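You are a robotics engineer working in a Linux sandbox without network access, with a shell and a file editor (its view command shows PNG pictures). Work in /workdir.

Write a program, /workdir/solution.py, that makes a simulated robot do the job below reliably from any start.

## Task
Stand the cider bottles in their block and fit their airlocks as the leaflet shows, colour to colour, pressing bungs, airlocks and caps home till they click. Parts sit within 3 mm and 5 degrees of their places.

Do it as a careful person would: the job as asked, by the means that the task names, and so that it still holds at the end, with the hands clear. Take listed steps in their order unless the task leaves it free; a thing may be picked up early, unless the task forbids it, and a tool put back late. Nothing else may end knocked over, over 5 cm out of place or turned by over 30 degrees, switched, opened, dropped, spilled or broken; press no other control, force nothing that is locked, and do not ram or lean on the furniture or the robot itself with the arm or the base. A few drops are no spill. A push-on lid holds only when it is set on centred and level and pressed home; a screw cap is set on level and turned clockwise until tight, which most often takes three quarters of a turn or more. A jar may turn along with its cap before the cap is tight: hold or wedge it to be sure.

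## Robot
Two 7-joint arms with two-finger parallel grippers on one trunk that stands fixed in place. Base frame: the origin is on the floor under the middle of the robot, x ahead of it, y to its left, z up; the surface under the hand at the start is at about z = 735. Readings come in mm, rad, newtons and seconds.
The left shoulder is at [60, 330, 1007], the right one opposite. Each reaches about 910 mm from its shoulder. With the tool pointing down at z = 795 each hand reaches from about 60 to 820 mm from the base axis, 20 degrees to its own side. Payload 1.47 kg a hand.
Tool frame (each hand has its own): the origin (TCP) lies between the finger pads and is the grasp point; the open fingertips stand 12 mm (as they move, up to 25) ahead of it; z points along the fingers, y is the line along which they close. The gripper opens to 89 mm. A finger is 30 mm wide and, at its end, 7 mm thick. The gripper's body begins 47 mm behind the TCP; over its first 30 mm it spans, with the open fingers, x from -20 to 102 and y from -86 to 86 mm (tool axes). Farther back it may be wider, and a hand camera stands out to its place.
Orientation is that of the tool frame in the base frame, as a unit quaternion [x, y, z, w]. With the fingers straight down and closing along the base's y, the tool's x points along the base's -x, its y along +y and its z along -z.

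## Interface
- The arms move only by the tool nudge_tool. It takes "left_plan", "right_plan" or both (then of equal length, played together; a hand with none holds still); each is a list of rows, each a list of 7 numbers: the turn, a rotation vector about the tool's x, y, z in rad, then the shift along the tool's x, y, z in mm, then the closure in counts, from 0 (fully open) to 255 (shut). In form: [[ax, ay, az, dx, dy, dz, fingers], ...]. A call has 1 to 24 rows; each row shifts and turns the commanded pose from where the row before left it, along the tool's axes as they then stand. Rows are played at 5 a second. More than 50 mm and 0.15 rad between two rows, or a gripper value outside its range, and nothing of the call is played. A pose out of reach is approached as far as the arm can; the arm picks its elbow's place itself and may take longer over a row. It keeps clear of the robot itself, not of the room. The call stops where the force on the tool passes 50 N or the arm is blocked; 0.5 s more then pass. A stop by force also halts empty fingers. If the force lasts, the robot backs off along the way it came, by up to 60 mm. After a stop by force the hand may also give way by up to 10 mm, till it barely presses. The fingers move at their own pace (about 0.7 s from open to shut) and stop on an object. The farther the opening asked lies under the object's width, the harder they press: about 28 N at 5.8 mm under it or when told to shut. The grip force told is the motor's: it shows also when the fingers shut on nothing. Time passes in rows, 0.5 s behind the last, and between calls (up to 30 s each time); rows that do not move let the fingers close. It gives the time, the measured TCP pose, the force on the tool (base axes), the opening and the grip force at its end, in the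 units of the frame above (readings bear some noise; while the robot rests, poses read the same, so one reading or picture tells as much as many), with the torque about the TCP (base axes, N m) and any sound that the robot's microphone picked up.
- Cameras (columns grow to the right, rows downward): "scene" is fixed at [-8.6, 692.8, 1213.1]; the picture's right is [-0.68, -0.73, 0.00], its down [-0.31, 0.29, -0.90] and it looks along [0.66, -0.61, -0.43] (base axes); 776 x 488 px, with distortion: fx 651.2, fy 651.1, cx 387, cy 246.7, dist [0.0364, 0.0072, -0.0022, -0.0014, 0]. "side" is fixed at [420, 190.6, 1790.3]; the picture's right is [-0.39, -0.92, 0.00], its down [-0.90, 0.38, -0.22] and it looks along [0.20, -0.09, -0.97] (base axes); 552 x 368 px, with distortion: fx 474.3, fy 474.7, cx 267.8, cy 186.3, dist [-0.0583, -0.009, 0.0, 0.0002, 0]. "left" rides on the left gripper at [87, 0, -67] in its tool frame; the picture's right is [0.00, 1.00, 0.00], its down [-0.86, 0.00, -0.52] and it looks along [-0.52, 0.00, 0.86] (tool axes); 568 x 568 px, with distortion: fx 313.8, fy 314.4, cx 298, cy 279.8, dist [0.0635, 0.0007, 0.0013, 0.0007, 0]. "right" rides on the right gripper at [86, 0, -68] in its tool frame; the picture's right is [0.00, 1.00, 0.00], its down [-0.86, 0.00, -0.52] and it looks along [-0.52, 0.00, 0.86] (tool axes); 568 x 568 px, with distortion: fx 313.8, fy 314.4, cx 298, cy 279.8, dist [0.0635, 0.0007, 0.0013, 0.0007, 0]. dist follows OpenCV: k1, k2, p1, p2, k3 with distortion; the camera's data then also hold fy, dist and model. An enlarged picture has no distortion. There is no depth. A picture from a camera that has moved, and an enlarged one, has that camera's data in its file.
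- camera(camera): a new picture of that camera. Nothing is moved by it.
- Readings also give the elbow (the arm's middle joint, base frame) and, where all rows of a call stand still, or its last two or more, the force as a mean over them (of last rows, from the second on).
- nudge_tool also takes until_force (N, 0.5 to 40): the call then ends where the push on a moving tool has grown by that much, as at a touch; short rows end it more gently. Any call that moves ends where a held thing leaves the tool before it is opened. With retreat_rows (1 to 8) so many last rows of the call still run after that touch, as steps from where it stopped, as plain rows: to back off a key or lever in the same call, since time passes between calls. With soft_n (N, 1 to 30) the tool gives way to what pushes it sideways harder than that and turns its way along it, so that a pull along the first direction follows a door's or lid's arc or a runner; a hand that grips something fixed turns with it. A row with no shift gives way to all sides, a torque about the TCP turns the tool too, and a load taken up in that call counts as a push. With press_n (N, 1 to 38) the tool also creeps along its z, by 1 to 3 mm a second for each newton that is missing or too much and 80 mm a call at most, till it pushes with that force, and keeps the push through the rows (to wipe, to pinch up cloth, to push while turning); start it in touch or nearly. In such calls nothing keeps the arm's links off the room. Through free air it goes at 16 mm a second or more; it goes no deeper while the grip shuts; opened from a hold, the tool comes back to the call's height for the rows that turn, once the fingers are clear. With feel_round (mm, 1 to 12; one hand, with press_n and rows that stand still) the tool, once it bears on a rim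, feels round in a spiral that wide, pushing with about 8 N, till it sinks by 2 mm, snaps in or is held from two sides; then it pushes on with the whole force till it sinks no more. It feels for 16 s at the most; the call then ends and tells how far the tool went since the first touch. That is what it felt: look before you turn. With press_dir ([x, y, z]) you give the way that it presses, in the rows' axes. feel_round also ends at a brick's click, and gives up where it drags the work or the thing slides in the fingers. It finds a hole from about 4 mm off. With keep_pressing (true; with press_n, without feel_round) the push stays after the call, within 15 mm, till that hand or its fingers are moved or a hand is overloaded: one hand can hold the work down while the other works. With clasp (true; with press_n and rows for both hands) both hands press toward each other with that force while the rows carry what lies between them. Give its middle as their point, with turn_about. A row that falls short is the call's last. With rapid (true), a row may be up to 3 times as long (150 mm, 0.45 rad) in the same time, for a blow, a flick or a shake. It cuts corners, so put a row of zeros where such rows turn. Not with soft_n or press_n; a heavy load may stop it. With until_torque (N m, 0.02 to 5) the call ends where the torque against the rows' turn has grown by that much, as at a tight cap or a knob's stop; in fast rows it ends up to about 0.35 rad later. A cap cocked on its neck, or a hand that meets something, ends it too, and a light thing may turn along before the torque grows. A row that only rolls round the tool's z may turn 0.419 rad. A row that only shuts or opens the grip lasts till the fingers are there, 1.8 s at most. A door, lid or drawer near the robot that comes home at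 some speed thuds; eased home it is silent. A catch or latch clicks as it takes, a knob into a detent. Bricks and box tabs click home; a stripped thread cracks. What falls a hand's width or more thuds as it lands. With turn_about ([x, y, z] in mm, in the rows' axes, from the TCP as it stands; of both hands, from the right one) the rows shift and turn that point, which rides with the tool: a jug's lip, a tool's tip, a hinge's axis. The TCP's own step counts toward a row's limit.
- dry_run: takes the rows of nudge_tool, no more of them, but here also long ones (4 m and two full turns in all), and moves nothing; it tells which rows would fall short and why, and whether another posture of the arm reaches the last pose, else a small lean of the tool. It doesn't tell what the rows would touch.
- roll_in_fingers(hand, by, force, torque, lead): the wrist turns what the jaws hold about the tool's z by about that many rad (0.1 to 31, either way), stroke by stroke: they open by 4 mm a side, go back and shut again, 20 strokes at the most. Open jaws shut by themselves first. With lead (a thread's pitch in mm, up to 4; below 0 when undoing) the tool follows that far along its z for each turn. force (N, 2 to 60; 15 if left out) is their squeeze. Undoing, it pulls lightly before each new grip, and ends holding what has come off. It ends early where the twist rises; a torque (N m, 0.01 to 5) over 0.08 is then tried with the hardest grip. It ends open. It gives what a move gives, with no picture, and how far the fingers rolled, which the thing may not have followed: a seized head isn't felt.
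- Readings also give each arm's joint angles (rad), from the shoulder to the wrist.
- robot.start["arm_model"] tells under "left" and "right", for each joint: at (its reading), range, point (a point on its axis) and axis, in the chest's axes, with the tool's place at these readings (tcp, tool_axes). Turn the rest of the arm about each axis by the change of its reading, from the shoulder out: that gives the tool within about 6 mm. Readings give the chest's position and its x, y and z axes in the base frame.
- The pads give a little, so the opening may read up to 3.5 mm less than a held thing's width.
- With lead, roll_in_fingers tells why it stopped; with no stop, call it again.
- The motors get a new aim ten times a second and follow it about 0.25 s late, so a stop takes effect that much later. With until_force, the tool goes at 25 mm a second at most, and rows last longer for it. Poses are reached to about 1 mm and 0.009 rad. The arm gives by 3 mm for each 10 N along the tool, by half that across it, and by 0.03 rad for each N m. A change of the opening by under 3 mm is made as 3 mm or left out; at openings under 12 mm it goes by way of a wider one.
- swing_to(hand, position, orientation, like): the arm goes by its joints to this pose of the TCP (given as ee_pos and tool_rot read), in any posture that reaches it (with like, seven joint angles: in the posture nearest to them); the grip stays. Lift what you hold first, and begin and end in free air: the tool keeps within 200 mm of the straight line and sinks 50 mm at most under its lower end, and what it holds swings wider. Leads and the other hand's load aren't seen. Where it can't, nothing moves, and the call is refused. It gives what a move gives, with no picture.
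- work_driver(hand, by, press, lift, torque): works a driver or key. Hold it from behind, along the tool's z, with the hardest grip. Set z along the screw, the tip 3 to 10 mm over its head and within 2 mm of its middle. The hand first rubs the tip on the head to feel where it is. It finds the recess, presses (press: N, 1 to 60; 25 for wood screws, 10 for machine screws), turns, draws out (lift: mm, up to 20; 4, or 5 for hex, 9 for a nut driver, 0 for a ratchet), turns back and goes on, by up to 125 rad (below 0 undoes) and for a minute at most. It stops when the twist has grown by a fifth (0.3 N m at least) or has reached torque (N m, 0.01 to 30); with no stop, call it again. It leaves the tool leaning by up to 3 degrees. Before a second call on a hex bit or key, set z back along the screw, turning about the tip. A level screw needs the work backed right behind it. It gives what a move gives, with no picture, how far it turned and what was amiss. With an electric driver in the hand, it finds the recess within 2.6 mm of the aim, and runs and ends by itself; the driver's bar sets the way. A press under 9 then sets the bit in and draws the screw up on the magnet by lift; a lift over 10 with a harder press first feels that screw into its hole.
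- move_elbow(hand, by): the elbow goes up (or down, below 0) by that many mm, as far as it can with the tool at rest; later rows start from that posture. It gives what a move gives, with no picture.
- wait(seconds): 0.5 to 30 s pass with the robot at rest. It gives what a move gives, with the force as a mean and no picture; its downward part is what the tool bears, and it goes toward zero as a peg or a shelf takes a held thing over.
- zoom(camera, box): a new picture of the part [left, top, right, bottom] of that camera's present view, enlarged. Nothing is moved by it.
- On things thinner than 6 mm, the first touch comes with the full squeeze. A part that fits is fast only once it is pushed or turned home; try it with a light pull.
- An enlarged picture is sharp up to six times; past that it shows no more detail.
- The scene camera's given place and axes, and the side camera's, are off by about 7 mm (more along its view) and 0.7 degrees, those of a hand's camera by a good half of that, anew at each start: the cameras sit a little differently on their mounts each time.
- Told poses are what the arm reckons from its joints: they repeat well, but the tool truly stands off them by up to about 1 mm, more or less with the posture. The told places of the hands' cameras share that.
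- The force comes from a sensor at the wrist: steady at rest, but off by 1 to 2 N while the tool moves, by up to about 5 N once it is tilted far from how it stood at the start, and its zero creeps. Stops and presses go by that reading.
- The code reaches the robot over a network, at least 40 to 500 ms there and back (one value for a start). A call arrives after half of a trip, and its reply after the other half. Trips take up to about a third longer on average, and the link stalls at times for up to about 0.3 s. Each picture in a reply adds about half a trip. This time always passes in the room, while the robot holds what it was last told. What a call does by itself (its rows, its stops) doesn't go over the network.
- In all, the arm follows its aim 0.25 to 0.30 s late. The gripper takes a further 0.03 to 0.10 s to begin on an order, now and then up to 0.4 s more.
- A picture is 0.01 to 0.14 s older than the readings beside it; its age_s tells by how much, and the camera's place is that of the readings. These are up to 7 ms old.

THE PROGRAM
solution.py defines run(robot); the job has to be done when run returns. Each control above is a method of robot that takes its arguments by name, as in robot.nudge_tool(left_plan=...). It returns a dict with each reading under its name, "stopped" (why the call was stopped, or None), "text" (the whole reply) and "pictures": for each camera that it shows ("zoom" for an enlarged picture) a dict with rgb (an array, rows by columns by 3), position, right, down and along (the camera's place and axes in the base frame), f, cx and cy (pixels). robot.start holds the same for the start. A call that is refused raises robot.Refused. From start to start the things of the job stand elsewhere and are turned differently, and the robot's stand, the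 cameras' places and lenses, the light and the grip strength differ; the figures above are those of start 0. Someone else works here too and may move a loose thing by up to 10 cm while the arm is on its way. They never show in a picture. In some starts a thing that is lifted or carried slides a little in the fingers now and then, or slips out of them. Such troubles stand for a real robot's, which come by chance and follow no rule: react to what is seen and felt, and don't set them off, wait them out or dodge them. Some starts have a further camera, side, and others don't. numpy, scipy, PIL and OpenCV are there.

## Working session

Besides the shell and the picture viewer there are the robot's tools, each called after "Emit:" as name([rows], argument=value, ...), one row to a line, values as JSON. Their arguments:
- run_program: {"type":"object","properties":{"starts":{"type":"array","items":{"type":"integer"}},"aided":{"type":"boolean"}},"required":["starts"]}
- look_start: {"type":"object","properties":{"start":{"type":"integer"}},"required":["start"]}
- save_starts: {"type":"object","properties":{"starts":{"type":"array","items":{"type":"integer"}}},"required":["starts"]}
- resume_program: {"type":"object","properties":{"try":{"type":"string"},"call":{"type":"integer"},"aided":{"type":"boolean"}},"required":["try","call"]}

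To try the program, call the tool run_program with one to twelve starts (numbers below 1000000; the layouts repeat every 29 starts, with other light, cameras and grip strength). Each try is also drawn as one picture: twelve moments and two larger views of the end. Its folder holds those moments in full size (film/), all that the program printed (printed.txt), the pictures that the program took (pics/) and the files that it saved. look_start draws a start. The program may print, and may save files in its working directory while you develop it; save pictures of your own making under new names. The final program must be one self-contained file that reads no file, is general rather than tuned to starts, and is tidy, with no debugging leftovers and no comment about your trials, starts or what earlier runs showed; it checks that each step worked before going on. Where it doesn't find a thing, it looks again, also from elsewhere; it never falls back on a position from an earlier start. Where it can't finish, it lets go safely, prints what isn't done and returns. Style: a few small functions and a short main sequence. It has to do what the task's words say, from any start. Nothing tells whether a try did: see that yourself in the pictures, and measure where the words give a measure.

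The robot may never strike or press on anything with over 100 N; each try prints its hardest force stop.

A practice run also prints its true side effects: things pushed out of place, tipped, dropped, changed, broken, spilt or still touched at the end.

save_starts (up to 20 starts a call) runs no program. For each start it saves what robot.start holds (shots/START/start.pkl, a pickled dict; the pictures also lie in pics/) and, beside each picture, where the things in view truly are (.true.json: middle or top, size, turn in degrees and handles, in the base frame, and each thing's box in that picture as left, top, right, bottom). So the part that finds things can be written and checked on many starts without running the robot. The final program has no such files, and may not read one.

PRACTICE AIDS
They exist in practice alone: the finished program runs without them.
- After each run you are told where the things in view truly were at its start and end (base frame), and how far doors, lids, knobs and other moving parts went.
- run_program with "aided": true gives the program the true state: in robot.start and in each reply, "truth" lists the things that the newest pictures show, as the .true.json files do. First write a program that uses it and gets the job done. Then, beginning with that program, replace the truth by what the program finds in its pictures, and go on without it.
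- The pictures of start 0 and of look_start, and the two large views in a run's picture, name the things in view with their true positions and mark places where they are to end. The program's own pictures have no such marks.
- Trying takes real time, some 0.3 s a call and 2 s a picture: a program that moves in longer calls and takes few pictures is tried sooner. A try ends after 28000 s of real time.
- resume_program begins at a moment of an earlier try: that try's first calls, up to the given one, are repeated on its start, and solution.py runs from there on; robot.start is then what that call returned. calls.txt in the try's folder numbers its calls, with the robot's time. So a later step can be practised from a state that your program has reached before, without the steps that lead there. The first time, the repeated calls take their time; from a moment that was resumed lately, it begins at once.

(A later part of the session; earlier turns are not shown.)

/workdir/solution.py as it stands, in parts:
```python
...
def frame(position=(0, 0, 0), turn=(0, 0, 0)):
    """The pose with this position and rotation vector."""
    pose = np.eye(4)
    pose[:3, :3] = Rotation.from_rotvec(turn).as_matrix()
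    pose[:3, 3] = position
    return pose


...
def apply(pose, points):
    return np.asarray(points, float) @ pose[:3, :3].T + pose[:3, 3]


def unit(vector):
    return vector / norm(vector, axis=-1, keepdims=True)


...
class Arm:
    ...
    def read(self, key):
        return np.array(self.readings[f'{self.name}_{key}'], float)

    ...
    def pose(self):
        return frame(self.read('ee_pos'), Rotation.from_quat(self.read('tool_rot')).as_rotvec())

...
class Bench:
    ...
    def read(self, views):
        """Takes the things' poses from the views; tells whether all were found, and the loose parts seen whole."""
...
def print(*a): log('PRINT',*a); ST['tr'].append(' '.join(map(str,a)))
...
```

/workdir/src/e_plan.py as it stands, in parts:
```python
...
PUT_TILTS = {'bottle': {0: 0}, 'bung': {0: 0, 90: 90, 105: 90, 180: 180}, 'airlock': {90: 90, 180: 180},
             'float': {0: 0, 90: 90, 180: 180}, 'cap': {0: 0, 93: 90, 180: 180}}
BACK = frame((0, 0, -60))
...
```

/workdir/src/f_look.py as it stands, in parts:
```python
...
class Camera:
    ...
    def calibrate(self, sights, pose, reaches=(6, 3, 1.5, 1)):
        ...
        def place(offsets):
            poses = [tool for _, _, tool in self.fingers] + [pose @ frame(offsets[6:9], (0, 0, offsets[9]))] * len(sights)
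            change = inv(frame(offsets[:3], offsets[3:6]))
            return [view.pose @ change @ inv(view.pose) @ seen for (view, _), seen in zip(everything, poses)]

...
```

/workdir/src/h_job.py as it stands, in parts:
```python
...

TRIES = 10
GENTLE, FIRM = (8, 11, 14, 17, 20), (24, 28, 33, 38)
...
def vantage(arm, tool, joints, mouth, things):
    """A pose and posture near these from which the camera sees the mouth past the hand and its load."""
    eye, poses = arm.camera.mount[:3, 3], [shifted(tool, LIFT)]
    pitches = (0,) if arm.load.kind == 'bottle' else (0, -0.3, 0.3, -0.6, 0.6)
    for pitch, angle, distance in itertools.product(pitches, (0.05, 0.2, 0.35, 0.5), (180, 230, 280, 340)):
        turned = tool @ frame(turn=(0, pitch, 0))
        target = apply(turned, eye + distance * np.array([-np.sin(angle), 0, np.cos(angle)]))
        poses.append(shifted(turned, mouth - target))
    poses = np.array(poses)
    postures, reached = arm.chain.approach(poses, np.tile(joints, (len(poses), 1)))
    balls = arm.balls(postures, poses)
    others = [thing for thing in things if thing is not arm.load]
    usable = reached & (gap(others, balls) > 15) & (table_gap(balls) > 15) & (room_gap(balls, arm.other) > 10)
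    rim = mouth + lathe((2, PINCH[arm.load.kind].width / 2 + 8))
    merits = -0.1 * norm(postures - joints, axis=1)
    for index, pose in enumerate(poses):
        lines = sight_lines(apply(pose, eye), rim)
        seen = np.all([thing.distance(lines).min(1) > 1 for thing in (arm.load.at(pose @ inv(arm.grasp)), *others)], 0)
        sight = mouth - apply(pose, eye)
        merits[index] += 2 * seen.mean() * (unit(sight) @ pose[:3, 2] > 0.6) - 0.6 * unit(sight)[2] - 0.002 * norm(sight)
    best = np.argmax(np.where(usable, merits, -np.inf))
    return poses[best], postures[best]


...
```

```bash
cd /workdir; python3 - <<'E'
def sub(f,a,b):
    s=open(f).read(); assert a in s,(f,a); open(f,'w').write(s.replace(a,b))
sub('src/e_plan.py',"'cap': {0: 0, 93: 90, 180: 180}","'cap': {0: 0, 90: 90, 180: 180}")
sub('src/h_job.py',"TRIES = 10","TRIES = 14")
sub('src/h_job.py',"""        sight = mouth - apply(pose, eye)
        merits[index] += 2 * seen.mean() * (unit(sight) @ pose[:3, 2] > 0.6) - 0.6 * unit(sight)[2] - 0.002 * norm(sight)
""","""        sight = mouth - apply(pose, eye)
        ahead = unit(sight) @ pose[:3, 2] > 0.6
        merits[index] += 2 * seen.mean() * ahead - 0.6 * unit(sight)[2] - 0.002 * norm(sight)
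""")
sub('src/f_look.py',"""            poses = [tool for _, _, tool in self.fingers] + [pose @ frame(offsets[6:9], (0, 0, offsets[9]))] * len(sights)
""","""            resting = pose @ frame(offsets[6:9], (0, 0, offsets[9]))
            poses = [tool for _, _, tool in self.fingers] + [resting] * len(sights)
""")
E
cat > dev/mkf.sh <<'E'
#!/bin/bash
# final build
cd /workdir; python3 - <<'P'
import glob
open('solution.py','w').write('\n\n\n'.join(open(m).read().strip('\n') for m in sorted(glob.glob('src/*.py')))+'\n')
P
python3 -m py_compile solution.py
E
chmod +x dev/mkf.sh; dev/mkf.sh; wc -l solution.py; awk 'length>120{print FILENAME": "FNR": "length}' solution.py; python3 -m pyflakes solution.py 2>&1 | head; python3 - <<'E'
import ast,collections,re
src=open('/workdir/solution.py').read(); t=ast.parse(src)
names=set()
for n in ast.walk(t):
    if isinstance(n,(ast.FunctionDef,ast.ClassDef)): names.add(n.name)
    if isinstance(n,ast.Name) and isinstance(n.ctx,ast.Store): names.add(n.id)
    if isinstance(n,ast.Attribute) and isinstance(n.ctx,ast.Store): names.add(n.attr)
    if isinstance(n,ast.arg): names.add(n.arg)
print([n for n in sorted(names) if len(re.findall(r'\b'+n+r'\b',src))<2])
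for f in ast.walk(t):
    if isinstance(f,ast.FunctionDef):
        loads={n.id for n in ast.walk(f) if isinstance(n,ast.Name) and isinstance(n.ctx,ast.Load)}
        st={n.id for n in ast.walk(f) if isinstance(n,ast.Name) and isinstance(n.ctx,ast.Store)}|{a.arg for a in f.args.args}
        u=st-loads-{'_','self'}
        if u: print(f.name,u)
print(sorted([(f.end_lineno-f.lineno,f.name) for f in ast.walk(t) if isinstance(f,ast.FunctionDef)])[-8:])
E
grep -n "#" solution.py | cut -c1-150
```

```text
1609 solution.py
python3.13: No module named pyflakes
['__str__', 'run']
[(18, 'tour'), (19, 'insert'), (22, 'check_grip'), (22, 'vantage'), (24, '__init__'), (24, 'read'), (25, 'reach_costs'), (36, 'align')]
25:# ---------------------------------------------------------------- geometry
90:# ---------------------------------------------------------------- the things
94:# Each shape is a stack of convex pieces; 'colour' stands for the part's own red or green.
95:# Flat pieces are rims and marks that show in pictures.
132:# These look alike both ways up but for the bore in their lower end, which is their last piece.
210:# ---------------------------------------------------------------- pictures
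317:# ---------------------------------------------------------------- laying shapes on edges
422:# ---------------------------------------------------------------- finding things
424:# The tilts at which a thing can rest, and the material by whose patches it is sought.
427:# Up to this x the floor may show before the table's edge.
596:# ---------------------------------------------------------------- the arms
770:# ---------------------------------------------------------------- clearances and routes
881:# ---------------------------------------------------------------- grasps
883:# How a part is pinched: its width there, how far behind the fingertips, at what height on it and how far from the
884:# pads' middle. The usual value comes first.
892:# The tilts at which a part may be put down, each with the tilt to which it then sinks.
1062:# ---------------------------------------------------------------- the hands' cameras
1117:# Places of the left tool, with azimuth and tilt in degrees; the right one's are mirrored.
1143:# The share of its outline that a close look has to show of a thing.
1222:# ---------------------------------------------------------------- the bench
1225:# The leaflet's steps: each part, what takes it, that thing's height and the depth to which the part goes in.
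1319:# ---------------------------------------------------------------- handling parts
1323:# The parts that click, with the opening at which the fingertips bear on their tops.
```

```bash
cd /workdir; sed -i 's/^# The tilts at which a thing can rest, and the material by whose patches it is sought\./# The tilts at which a thing can rest./' src/c_world.py; dev/mkf.sh; grep -n "truth\|open(\|pickle\|print(" solution.py; cat > dev/score.py <<'E'
E
```

```text
1582:            print(f'Trouble: {trouble}.')
1595:            print(f'Not done: the {kind} of the {colour} side is not fitted.')
1597:            print(f'Not sure: the {colour} {kind} was pressed hard, but no click was heard.')
```

Emit:
run_program(starts=[1015,1016,1017,1018,1019,1020,1021,1022,1023,1024,1025,1026])

```text
start 1015: the program ran to its end; ended at 730 s after 409 calls; force stops 0; side effects: none; picture: runs/026_start1015/film.png
truly, at the start (base frame, mm): bottle block middle [672.0, 91.0, 758.0], turned -96.0 degrees; apple cider bottle middle [538.0, 117.0, 810.0], turned 38.0 degrees; float middle [484.0, 390.0, 752.0], turned -71.0 degrees; pear cider bottle middle [812.0, -89.0, 810.0], turned 100.0 degrees; float middle [558.0, 3.0, 752.0], turned -53.0 degrees; bung middle [686.0, 261.0, 750.0], turned -115.0 degrees; airlock middle [600.0, 303.0, 753.0], turned 157.0 degrees; airlock cap middle [792.0, 45.0, 741.0], turned 23.0 degrees; bung middle [550.0, -242.0, 750.0], turned -7.0 degrees; airlock middle [580.0, -121.0, 753.0], turned 58.0 degrees; airlock cap middle [449.0, -62.0, 741.0], turned 128.0 degrees; airlock holder middle [694.0, -210.0, 748.0], turned -90.0 degrees
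truly, at the end (base frame, mm): bottle block middle [672.0, 91.0, 758.0], turned -96.0 degrees; apple cider bottle middle [685.0, 144.0, 822.0], turned -127.0 degrees; float middle [675.0, 33.0, 942.0], turned 14.0 degrees; pear cider bottle middle [674.0, 33.0, 822.0], turned 144.0 degrees; float middle [685.0, 144.0, 942.0], turned -37.0 degrees; bung middle [685.0, 144.0, 896.0], turned -104.0 degrees; airlock middle [685.0, 144.0, 928.0], turned 170.0 degrees; airlock cap middle [685.0, 144.0, 963.0], turned -68.0 degrees; bung middle [674.0, 33.0, 896.0], turned 87.0 degrees; airlock middle [674.0, 33.0, 928.0], turned -41.0 degrees; airlock cap middle [674.0, 33.0, 963.0], turned -7.0 degrees
Trouble: the green airlock is not where it was expected.

start 1016: the program ran to its end; ended at 577 s after 352 calls; force stops 0; side effects: none; picture: runs/026_start1016/film.png
truly, at the start (base frame, mm): bottle block middle [714.0, 157.0, 758.0], turned -94.0 degrees; apple cider bottle middle [595.0, 261.0, 810.0], turned -131.0 degrees; float middle [466.0, 231.0, 752.0], turned -108.0 degrees; pear cider bottle middle [821.0, -21.0, 810.0], turned -79.0 degrees; float middle [484.0, 147.0, 752.0], turned 8.0 degrees; bung middle [533.0, 377.0, 750.0], turned 53.0 degrees; airlock middle [624.0, 579.0, 753.0], turned 8.0 degrees; airlock cap middle [821.0, 485.0, 741.0], turned 0.0 degrees; bung middle [593.0, 70.0, 750.0], turned 22.0 degrees; airlock middle [581.0, 136.0, 753.0], turned -27.0 degrees; airlock cap middle [503.0, -54.0, 741.0], turned 16.0 degrees; airlock holder middle [694.0, 440.0, 748.0], turned -90.0 degrees
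truly, at the end (base frame, mm): bottle block middle [715.0, 157.0, 758.0], turned -94.0 degrees; apple cider bottle middle [725.0, 211.0, 822.0], turned -145.0 degrees; float middle [717.0, 102.0, 942.0], turned 91.0 degrees; pear cider bottle middle [717.0, 101.0, 822.0], turned -64.0 degrees; float middle [725.0, 212.0, 942.0], turned 139.0 degrees; bung middle [725.0, 211.0, 896.0], turned 164.0 degrees; airlock middle [725.0, 211.0, 928.0], turned 114.0 degrees; airlock cap middle [725.0, 211.0, 963.0], turned -10.0 degrees; bung middle [717.0, 101.0, 896.0], turned -37.0 degrees; airlock middle [717.0, 101.0, 928.0], turned -139.0 degrees; airlock cap middle [717.0, 101.0, 963.0], turned -105.0 degrees

start 1017: the program ran to its end; ended at 875 s after 530 calls; force stops 0; side effects: none; picture: runs/026_start1017/film.png
truly, at the start (base frame, mm): bottle block middle [675.0, 71.0, 758.0], turned 12.0 degrees; apple cider bottle middle [646.0, 233.0, 810.0], turned 62.0 degrees; float middle [496.0, 231.0, 752.0], turned -71.0 degrees; pear cider bottle middle [516.0, -133.0, 810.0], turned 3.0 degrees; float middle [740.0, -187.0, 752.0], turned 35.0 degrees; bung middle [411.0, 108.0, 750.0], turned 1.0 degrees; airlock middle [434.0, 302.0, 753.0], turned -106.0 degrees; airlock cap middle [660.0, 495.0, 741.0], turned -118.0 degrees; bung middle [512.0, -224.0, 750.0], turned -126.0 degrees; airlock middle [510.0, 95.0, 753.0], turned 86.0 degrees; airlock cap middle [847.0, -301.0, 741.0], turned 64.0 degrees; airlock holder middle [644.0, -210.0, 748.0], turned -90.0 degrees; airlock holder middle [644.0, 390.0, 748.0], turned -90.0 degrees
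truly, at the end (base frame, mm): bottle block middle [676.0, 71.0, 758.0], turned 12.0 degrees; apple cider bottle middle [621.0, 65.0, 822.0], turned 1.0 degrees; float middle [620.0, 64.0, 942.0], turned -68.0 degrees; pear cider bottle middle [731.0, 88.0, 822.0], turned 47.0 degrees; float middle [729.0, 89.0, 942.0], turned -74.0 degrees; bung middle [621.0, 65.0, 896.0], turned -128.0 degrees; airlock middle [621.0, 65.0, 928.0], turned 60.0 degrees; airlock cap middle [621.0, 65.0, 963.0], turned -11.0 degrees; bung middle [731.0, 88.0, 896.0], turned -143.0 degrees; airlock middle [731.0, 88.0, 928.0], turned 82.0 degrees; airlock cap middle [731.0, 88.0, 963.0], turned 58.0 degrees
Trouble: the red bottle is not properly in the hand.
Trouble: the red bung is not where it was expected.
Trouble: the left arm was stopped on its way.

start 1018: the program ran to its end; ended at 710 s after 378 calls; force stops 0; side effects: none; picture: runs/026_start1018/film.png
truly, at the start (base frame, mm): bottle block middle [688.0, -126.0, 758.0], turned -2.0 degrees; apple cider bottle middle [646.0, 170.0, 810.0], turned -28.0 degrees; float middle [541.0, -78.0, 752.0], turned -86.0 degrees; pear cider bottle middle [661.0, 54.0, 810.0], turned 139.0 degrees; float middle [529.0, 109.0, 752.0], turned 50.0 degrees; bung middle [622.0, 302.0, 747.0], turned 109.0 degrees; airlock middle [554.0, 23.0, 753.0], turned 80.0 degrees; airlock cap middle [447.0, 41.0, 741.0], turned -126.0 degrees; bung middle [619.0, -231.0, 750.0], turned 178.0 degrees; airlock middle [493.0, -182.0, 753.0], turned 73.0 degrees; airlock cap middle [670.0, -404.0, 741.0], turned -64.0 degrees; airlock holder middle [644.0, -310.0, 748.0], turned -90.0 degrees; airlock holder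 middle [558.0, 276.0, 748.0], turned -114.0 degrees
truly, at the end (base frame, mm): bottle block middle [689.0, -126.0, 758.0], turned -2.0 degrees; apple cider bottle middle [634.0, -118.0, 822.0], turned -59.0 degrees; float middle [634.0, -119.0, 942.0], turned 130.0 degrees; pear cider bottle middle [745.0, -123.0, 822.0], turned 136.0 degrees; float middle [744.0, -121.0, 942.0], turned 17.0 degrees; bung middle [634.0, -118.0, 896.0], turned 2.0 degrees; airlock middle [634.0, -118.0, 928.0], turned -165.0 degrees; airlock cap middle [634.0, -118.0, 963.0], turned -82.0 degrees; bung middle [745.0, -123.0, 896.0], turned 41.0 degrees; airlock middle [745.0, -123.0, 928.0], turned -75.0 degrees; airlock cap middle [745.0, -123.0, 963.0], turned 41.0 degrees
Trouble: the green bung is not where it was expected.

start 1019: the program ran to its end; ended at 615 s after 380 calls; force stops 0; side effects: none; picture: runs/026_start1019/film.png
truly, at the start (base frame, mm): bottle block middle [468.0, 83.0, 758.0], turned 175.0 degrees; apple cider bottle middle [768.0, 372.0, 810.0], turned 34.0 degrees; float middle [768.0, 3.0, 752.0], turned 23.0 degrees; pear cider bottle middle [775.0, -173.0, 810.0], turned -106.0 degrees; float middle [698.0, 53.0, 752.0], turned 88.0 degrees; bung middle [443.0, 244.0, 750.0], turned 80.0 degrees; airlock middle [603.0, 254.0, 753.0], turned -116.0 degrees; airlock cap middle [686.0, -37.0, 741.0], turned 10.0 degrees; bung middle [514.0, -117.0, 750.0], turned 113.0 degrees; airlock middle [691.0, -354.0, 753.0], turned 52.0 degrees; airlock cap middle [411.0, -222.0, 741.0], turned -23.0 degrees; airlock holder middle [644.0, -260.0, 748.0], turned -90.0 degrees; airlock holder middle [644.0, 340.0, 748.0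], turned -90.0 degrees
truly, at the end (base frame, mm): bottle block middle [469.0, 83.0, 758.0], turned 175.0 degrees; apple cider bottle middle [525.0, 73.0, 822.0], turned -12.0 degrees; float middle [412.0, 82.0, 942.0], turned 12.0 degrees; pear cider bottle middle [414.0, 83.0, 822.0], turned 134.0 degrees; float middle [524.0, 73.0, 942.0], turned 69.0 degrees; bung middle [525.0, 73.0, 896.0], turned -27.0 degrees; airlock middle [525.0, 73.0, 928.0], turned 45.0 degrees; airlock cap middle [525.0, 73.0, 963.0], turned 100.0 degrees; bung middle [414.0, 83.0, 896.0], turned 39.0 degrees; airlock middle [414.0, 83.0, 928.0], turned -120.0 degrees; airlock cap middle [414.0, 83.0, 963.0], turned -81.0 degrees
Trouble: the float is not where it was expected.

start 1020: the program ran to its end; ended at 599 s after 359 calls; force stops 0; side effects: none; picture: runs/026_start1020/film.png
truly, at the start (base frame, mm): bottle block middle [527.0, 53.0, 758.0], turned 169.0 degrees; apple cider bottle middle [709.0, 177.0, 810.0], turned -143.0 degrees; float middle [410.0, -83.0, 752.0], turned -163.0 degrees; pear cider bottle middle [753.0, -190.0, 810.0], turned 95.0 degrees; float middle [531.0, -355.0, 752.0], turned -55.0 degrees; bung middle [448.0, 215.0, 750.0], turned 36.0 degrees; airlock middle [763.0, 18.0, 753.0], turned -115.0 degrees; airlock cap middle [545.0, -79.0, 741.0], turned 68.0 degrees; bung middle [713.0, -86.0, 750.0], turned 128.0 degrees; airlock middle [764.0, -410.0, 753.0], turned -106.0 degrees; airlock cap middle [651.0, -215.0, 741.0], turned -173.0 degrees; airlock holder middle [644.0, 290.0, 748.0], turned -90.0 degrees; airlock holder middle [644.0, -310.0, 748.0], turned -90.0 degrees
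truly, at the end (base frame, mm): bottle block middle [527.0, 54.0, 758.0], turned 169.0 degrees; apple cider bottle middle [582.0, 36.0, 822.0], turned 18.0 degrees; float middle [582.0, 36.0, 942.0], turned -40.0 degrees; pear cider bottle middle [471.0, 60.0, 822.0], turned 22.0 degrees; float middle [473.0, 60.0, 942.0], turned -158.0 degrees; bung middle [582.0, 36.0, 896.0], turned 113.0 degrees; airlock middle [582.0, 36.0, 928.0], turned 78.0 degrees; airlock cap middle [582.0, 36.0, 963.0], turned 158.0 degrees; bung middle [471.0, 60.0, 896.0], turned 39.0 degrees; airlock middle [471.0, 60.0, 928.0], turned -122.0 degrees; airlock cap middle [471.0, 60.0, 963.0], turned 73.0 degrees

start 1021: the program ran to its end; ended at 642 s after 395 calls; force stops 0; side effects: none; picture: runs/026_start1021/film.png
truly, at the start (base frame, mm): bottle block middle [681.0, 104.0, 758.0], turned 144.0 degrees; apple cider bottle middle [484.0, 39.0, 810.0], turned -128.0 degrees; float middle [505.0, 180.0, 752.0], turned -177.0 degrees; pear cider bottle middle [705.0, -92.0, 810.0], turned -50.0 degrees; float middle [539.0, -410.0, 752.0], turned 87.0 degrees; bung middle [737.0, 367.0, 750.0], turned 29.0 degrees; airlock middle [487.0, 353.0, 753.0], turned -111.0 degrees; airlock cap middle [586.0, -60.0, 741.0], turned 53.0 degrees; bung middle [404.0, -41.0, 750.0], turned 149.0 degrees; airlock middle [662.0, -195.0, 753.0], turned 162.0 degrees; airlock cap middle [368.0, -121.0, 741.0], turned -47.0 degrees; airlock holder middle [644.0, 290.0, 748.0], turned -90.0 degrees
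truly, at the end (base frame, mm): bottle block middle [681.0, 104.0, 758.0], turned 144.0 degrees; apple cider bottle middle [723.0, 67.0, 822.0], turned -114.0 degrees; float middle [723.0, 67.0, 942.0], turned -116.0 degrees; pear cider bottle middle [633.0, 132.0, 822.0], turned -152.0 degrees; float middle [633.0, 133.0, 942.0], turned -173.0 degrees; bung middle [723.0, 67.0, 896.0], turned -66.0 degrees; airlock middle [723.0, 67.0, 928.0], turned -140.0 degrees; airlock cap middle [723.0, 67.0, 963.0], turned -38.0 degrees; bung middle [633.0, 132.0, 896.0], turned 44.0 degrees; airlock middle [633.0, 132.0, 928.0], turned -129.0 degrees; airlock cap middle [633.0, 132.0, 963.0], turned -168.0 degrees
Trouble: the right arm was stopped on its way.

start 1022: the program ran to its end; ended at 771 s after 415 calls; force stops 0; side effects: none; picture: runs/026_start1022/film.png
truly, at the start (base frame, mm): bottle block middle [697.0, 152.0, 758.0], turned -179.0 degrees; apple cider bottle middle [683.0, 284.0, 810.0], turned 68.0 degrees; float middle [474.0, 215.0, 752.0], turned -80.0 degrees; pear cider bottle middle [455.0, -128.0, 810.0], turned 40.0 degrees; float middle [495.0, -18.0, 752.0], turned -155.0 degrees; bung middle [787.0, 363.0, 750.0], turned -166.0 degrees; airlock middle [523.0, 72.0, 753.0], turned -160.0 degrees; airlock cap middle [736.0, 498.0, 741.0], turned -24.0 degrees; bung middle [731.0, -43.0, 750.0], turned -18.0 degrees; airlock middle [673.0, 12.0, 753.0], turned 175.0 degrees; airlock cap middle [689.0, -309.0, 741.0], turned -153.0 degrees; airlock holder middle [644.0, -210.0, 748.0], turned -90.0 degrees
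truly, at the end (base frame, mm): bottle block middle [698.0, 152.0, 758.0], turned -179.0 degrees; apple cider bottle middle [754.0, 147.0, 822.0], turned 54.0 degrees; float middle [754.0, 147.0, 942.0], turned 55.0 degrees; pear cider bottle middle [643.0, 146.0, 822.0], turned -169.0 degrees; float middle [644.0, 146.0, 942.0], turned -61.0 degrees; bung middle [754.0, 147.0, 896.0], turned 179.0 degrees; airlock middle [754.0, 147.0, 928.0], turned 88.0 degrees; airlock cap middle [754.0, 147.0, 963.0], turned -58.0 degrees; bung middle [643.0, 146.0, 896.0], turned 13.0 degrees; airlock middle [643.0, 146.0, 928.0], turned -149.0 degrees; airlock cap middle [643.0, 146.0, 963.0], turned 104.0 degrees
Trouble: the left arm was stopped on its way.

start 1023: the program ran to its end; ended at 612 s after 375 calls; force stops 0; side effects: none; picture: runs/026_start1023/film.png
truly, at the start (base frame, mm): bottle block middle [688.0, 35.0, 758.0], turned -153.0 degrees; apple cider bottle middle [661.0, 203.0, 810.0], turned -71.0 degrees; float middle [559.0, 414.0, 752.0], turned 103.0 degrees; pear cider bottle middle [766.0, -271.0, 810.0], turned -111.0 degrees; float middle [842.0, -142.0, 752.0], turned -7.0 degrees; bung middle [548.0, 174.0, 750.0], turned 25.0 degrees; airlock middle [763.0, 356.0, 753.0], turned -55.0 degrees; airlock cap middle [333.0, 192.0, 741.0], turned -38.0 degrees; bung middle [510.0, -80.0, 750.0], turned -37.0 degrees; airlock middle [492.0, -210.0, 753.0], turned -6.0 degrees; airlock cap middle [430.0, 71.0, 741.0], turned -33.0 degrees; airlock holder middle [644.0, -260.0, 748.0], turned -90.0 degrees; airlock holder middle [644.0, 340.0, 748.0], turned -90.0 degrees
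truly, at the end (base frame, mm): bottle block middle [689.0, 35.0, 758.0], turned -153.0 degrees; apple cider bottle middle [743.0, 55.0, 822.0], turned -71.0 degrees; float middle [642.0, 4.0, 942.0], turned -47.0 degrees; pear cider bottle middle [642.0, 4.0, 822.0], turned -96.0 degrees; float middle [742.0, 54.0, 942.0], turned -8.0 degrees; bung middle [743.0, 55.0, 896.0], turned 164.0 degrees; airlock middle [743.0, 55.0, 928.0], turned 75.0 degrees; airlock cap middle [743.0, 55.0, 963.0], turned 97.0 degrees; bung middle [642.0, 4.0, 896.0], turned -71.0 degrees; airlock middle [642.0, 4.0, 928.0], turned 150.0 degrees; airlock cap middle [642.0, 4.0, 963.0], turned -153.0 degrees

start 1024: the program ran to its end; ended at 518 s after 330 calls; force stops 0; side effects: none; picture: runs/026_start1024/film.png
truly, at the start (base frame, mm): bottle block middle [507.0, -140.0, 758.0], turned -142.0 degrees; apple cider bottle middle [710.0, 9.0, 810.0], turned 94.0 degrees; float middle [705.0, -128.0, 752.0], turned 65.0 degrees; pear cider bottle middle [650.0, -305.0, 810.0], turned 81.0 degrees; float middle [748.0, -366.0, 752.0], turned -20.0 degrees; bung middle [783.0, 169.0, 750.0], turned 24.0 degrees; airlock middle [734.0, 316.0, 753.0], turned 44.0 degrees; airlock cap middle [685.0, 93.0, 741.0], turned 22.0 degrees; bung middle [747.0, -182.0, 750.0], turned -173.0 degrees; airlock middle [454.0, -387.0, 753.0], turned -152.0 degrees; airlock cap middle [507.0, -314.0, 741.0], turned 4.0 degrees; airlock holder middle [644.0, 190.0, 748.0], turned -90.0 degrees
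truly, at the end (base frame, mm): bottle block middle [507.0, -140.0, 758.0], turned -142.0 degrees; apple cider bottle middle [554.0, -110.0, 822.0], turned 94.0 degrees; float middle [554.0, -111.0, 942.0], turned -9.0 degrees; pear cider bottle middle [467.0, -179.0, 822.0], turned -99.0 degrees; float middle [467.0, -178.0, 942.0], turned 12.0 degrees; bung middle [554.0, -110.0, 896.0], turned -109.0 degrees; airlock middle [554.0, -110.0, 928.0], turned 62.0 degrees; airlock cap middle [554.0, -110.0, 963.0], turned 22.0 degrees; bung middle [467.0, -179.0, 896.0], turned -86.0 degrees; airlock middle [467.0, -179.0, 928.0], turned -71.0 degrees; airlock cap middle [467.0, -179.0, 963.0], turned 109.0 degrees

start 1025: the program ran to its end; ended at 724 s after 398 calls; force stops 0; side effects: none; picture: runs/026_start1025/film.png
truly, at the start (base frame, mm): bottle block middle [506.0, 46.0, 758.0], turned -171.0 degrees; apple cider bottle middle [568.0, 193.0, 810.0], turned -56.0 degrees; float middle [676.0, 502.0, 752.0], turned -86.0 degrees; pear cider bottle middle [544.0, -156.0, 810.0], turned 130.0 degrees; float middle [677.0, 64.0, 752.0], turned 147.0 degrees; bung middle [730.0, 543.0, 750.0], turned -80.0 degrees; airlock middle [680.0, 336.0, 753.0], turned -119.0 degrees; airlock cap middle [669.0, 242.0, 741.0], turned 122.0 degrees; bung middle [760.0, 51.0, 750.0], turned -64.0 degrees; airlock middle [775.0, 131.0, 753.0], turned 148.0 degrees; airlock cap middle [739.0, -278.0, 741.0], turned -173.0 degrees; airlock holder middle [694.0, -160.0, 748.0], turned -90.0 degrees
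truly, at the end (base frame, mm): bottle block middle [507.0, 46.0, 758.0], turned -171.0 degrees; apple cider bottle middle [562.0, 49.0, 822.0], turned -71.0 degrees; float middle [453.0, 31.0, 942.0], turned -176.0 degrees; pear cider bottle middle [453.0, 32.0, 822.0], turned 160.0 degrees; float middle [562.0, 50.0, 942.0], turned -58.0 degrees; bung middle [562.0, 49.0, 896.0], turned -140.0 degrees; airlock middle [562.0, 49.0, 928.0], turned 151.0 degrees; airlock cap middle [562.0, 49.0, 963.0], turned -148.0 degrees; bung middle [453.0, 32.0, 896.0], turned -78.0 degrees; airlock middle [453.0, 32.0, 928.0], turned -121.0 degrees; airlock cap middle [453.0, 32.0, 963.0], turned 99.0 degrees

start 1026: the program ran to its end; ended at 560 s after 355 calls; force stops 0; side effects: none; picture: runs/026_start1026/film.png
truly, at the start (base frame, mm): bottle block middle [491.0, 43.0, 758.0], turned 154.0 degrees; apple cider bottle middle [866.0, 46.0, 810.0], turned -115.0 degrees; float middle [731.0, 89.0, 752.0], turned 124.0 degrees; pear cider bottle middle [588.0, -110.0, 810.0], turned 158.0 degrees; float middle [746.0, -122.0, 752.0], turned 21.0 degrees; bung middle [815.0, 182.0, 750.0], turned -140.0 degrees; airlock middle [590.0, 362.0, 753.0], turned 131.0 degrees; airlock cap middle [751.0, 154.0, 741.0], turned 120.0 degrees; bung middle [723.0, -64.0, 750.0], turned -154.0 degrees; airlock middle [584.0, -254.0, 753.0], turned 126.0 degrees; airlock cap middle [663.0, 80.0, 741.0], turned 151.0 degrees; airlock holder middle [744.0, -260.0, 748.0], turned -90.0 degrees
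truly, at the end (base frame, mm): bottle block middle [491.0, 43.0, 758.0], turned 154.0 degrees; apple cider bottle middle [540.0, 14.0, 822.0], turned 170.0 degrees; float middle [540.0, 14.0, 942.0], turned 128.0 degrees; pear cider bottle middle [438.0, 62.0, 822.0], turned 8.0 degrees; float middle [437.0, 62.0, 942.0], turned 114.0 degrees; bung middle [540.0, 14.0, 896.0], turned 131.0 degrees; airlock middle [540.0, 14.0, 928.0], turned 59.0 degrees; airlock cap middle [540.0, 14.0, 963.0], turned 45.0 degrees; bung middle [438.0, 62.0, 896.0], turned -64.0 degrees; airlock middle [438.0, 62.0, 928.0], turned 126.0 degrees; airlock cap middle [438.0, 62.0, 963.0], turned 90.0 degrees
```

```bash
cd /workdir; cp solution.py dev/final_v1.py; ls runs/026_start1015 runs/026_start1015/film; ls runs/026_start1015/pics | tail -5; python3 -c "
from PIL import Image; print(Image.open('runs/026_start1015/film.png').size)"
```

```text
runs/026_start1015:
calls.txt
film
film.png
pics
printed.txt
solution.py

runs/026_start1015/film:
00_0s.png
01_24s.png
02_74s.png
03_96s.png
04_155s.png
05_193s.png
06_253s.png
07_314s.png
08_391s.png
09_486s.png
10_602s.png
11_730s.png
436_zoom.png
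440_zoom.json
440_zoom.png
452_zoom.json
452_zoom.png
(1280, 1000)
```

View /workdir/runs/026_start1017/film.png

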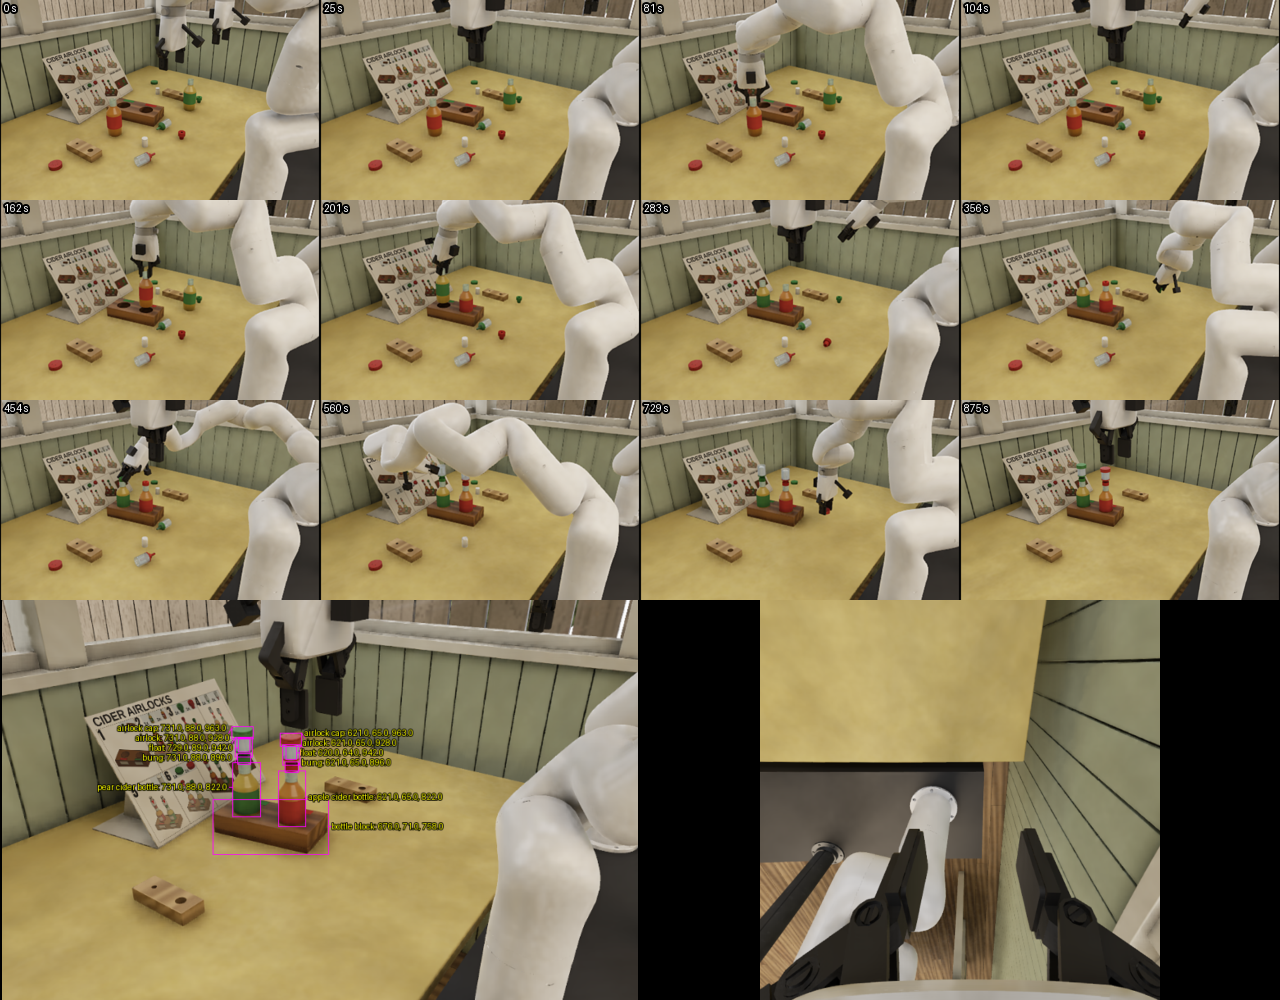

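```bash
cd /workdir; cat > dev/ends.py <<'E'
import sys,glob,json,cv2,numpy as np
from PIL import Image,ImageDraw
ims=[]
for d in sorted(glob.glob(f'/workdir/runs/{sys.argv[1]}_start*')):
    im=Image.open(sorted(glob.glob(d+'/film/11_*.png'))[0]).convert('RGB'); a=np.array(im).astype(int)
    m=((a[...,0]>2.2*a[...,1])&(a[...,0]>90)).astype(np.uint8)
    m=cv2.morphologyEx(m,cv2.MORPH_OPEN,np.ones((5,5),np.uint8)); ys,xs=np.nonzero(m); cx,cy=int(np.median(xs)),int(np.median(ys))
    s=int(im.size[1]*.24); c=im.crop((cx-s,cy-int(1.25*s),cx+s,cy+int(.75*s))).resize((420,420),Image.LANCZOS)
    ImageDraw.Draw(c).text((4,4),d.split('_')[-1],fill=(0,0,255)); ims.append(np.array(c))
ims+=[ims[0]*0]*(-len(ims)%4)
Image.fromarray(np.vstack([np.hstack(ims[i:i+4]) for i in range(0,len(ims),4)])).save('/workdir/m.png')
E
python3 dev/ends.py 026; ls pics | head -30; ls runs | head -12
```

```text
003_start0
004_start0
005_start0
006_start0
006_start13
006_start28
006_start3
007_start12
008_start17
009_start23
009_start9
010_start9
```

View /workdir/m.png

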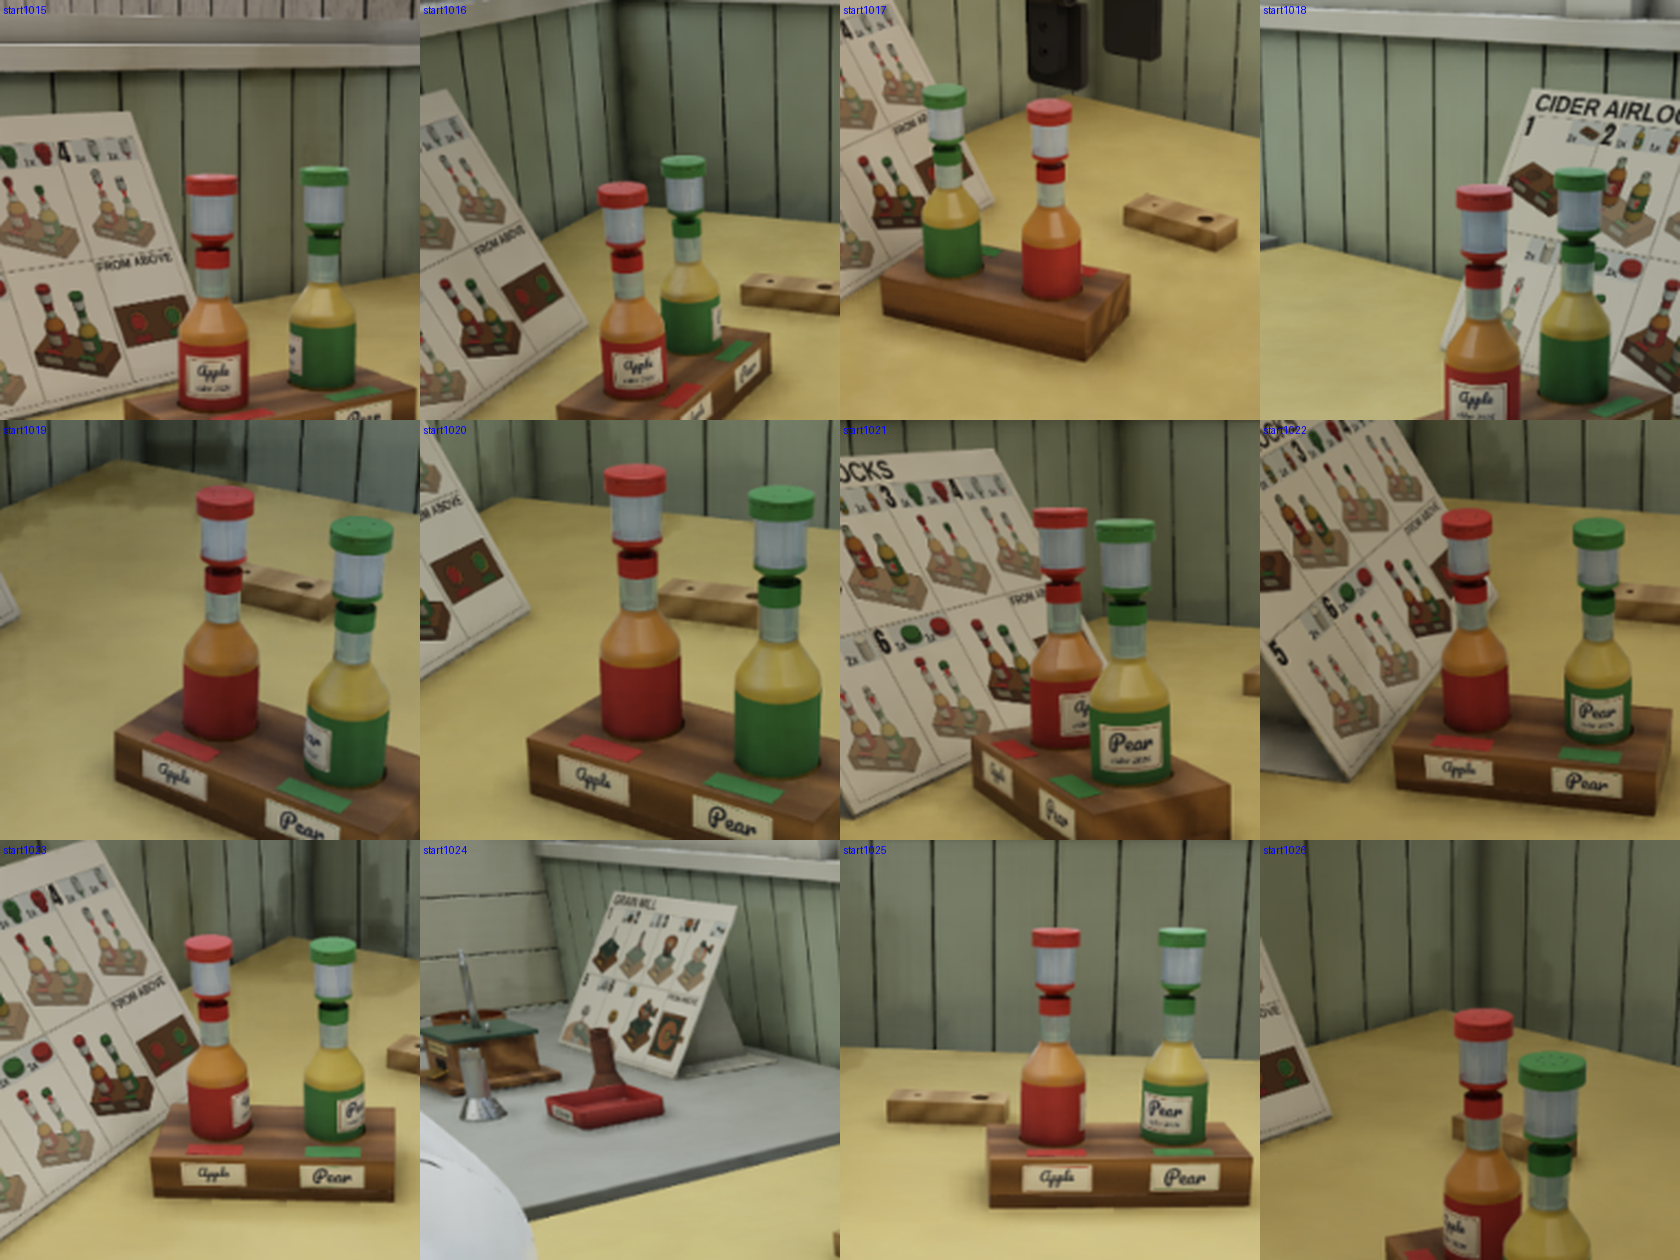

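```bash
cd /workdir; ls runs/003_start0 runs/003_start0/pics runs/004_start0 | head -70; python3 -c "
from PIL import Image; import glob
a=Image.open(sorted(glob.glob('runs/026_start1024/film/11_*'))[0]); a.save('m2.png'); print(a.size)"
```

```text
runs/003_start0:
calls.txt
film
film.png
pics
printed.txt
solution.py
z0_zoom.png
z1_zoom.png
z2_zoom.png
z3_zoom.png
z4_zoom.png
z5_zoom.png
z6_zoom.png
z7_zoom.png
z8_zoom.png
z9_zoom.png

runs/003_start0/pics:
000_left.json
000_left.png
000_right.json
000_right.png
000_scene.json
000_scene.png
000_side.json
000_side.png
001_zoom.json
001_zoom.png
002_zoom.json
002_zoom.png
003_zoom.json
003_zoom.png
004_zoom.json
004_zoom.png
005_zoom.json
005_zoom.png
006_zoom.json
006_zoom.png
007_zoom.json
007_zoom.png
008_zoom.json
008_zoom.png
009_zoom.json
009_zoom.png
010_zoom.json
010_zoom.png
011_left.json
011_left.png

runs/004_start0:
air.pkl
air.png
airz.pkl
airz.png
bottle.pkl
bottle.png
bottlez.pkl
bottlez.png
bung.pkl
bung.png
bung2.pkl
bung2.png
bung2z.pkl
bung2z.png
bungz.pkl
bungz.png
calls.txt
f0.pkl
f0.png
(640, 400)
```

View /workdir/m2.png

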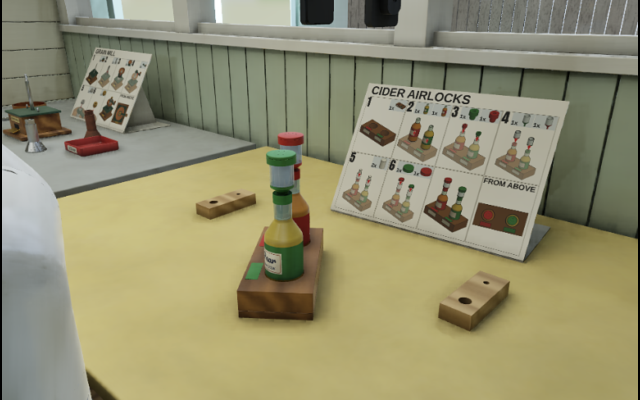

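```bash
cd /workdir; ls runs/004_start0/*.png runs/005_start0/*.png | xargs -n1 basename | tr '\n' ' '; grep -n "zoom\|leaf" runs/003_start0/solution.py | head; python3 - <<'E'
from PIL import Image
import numpy as np
ims=[Image.open(f'/workdir/runs/003_start0/z{i}_zoom.png').convert('RGB') for i in range(10)]
print([i.size for i in ims])
W=Image.new('RGB',(1600,640))
for k,i in enumerate(ims): i.thumbnail((320,320)); W.paste(i,(k%5*320,k//5*320))
W.save('/workdir/m2.png')
E
```

```text
air.png airz.png bottle.png bottlez.png bung.png bung2.png bung2z.png bungz.png f0.png f120.png f160.png f200.png f230.png f255.png f40.png f80.png film.png float.png float2.png float2z.png floatz.png g0.png g1.png g2.png g3.png g4.png gz0.png gz1.png gz2.png gz3.png gz4.png hole.png hole2.png hole2z.png holez.png film.png 11:        r=robot.zoom(camera=cam,box=box)
[(776, 487), (776, 487), (776, 487), (776, 487), (776, 487), (776, 487), (776, 487), (776, 487), (776, 487), (776, 487)]
```

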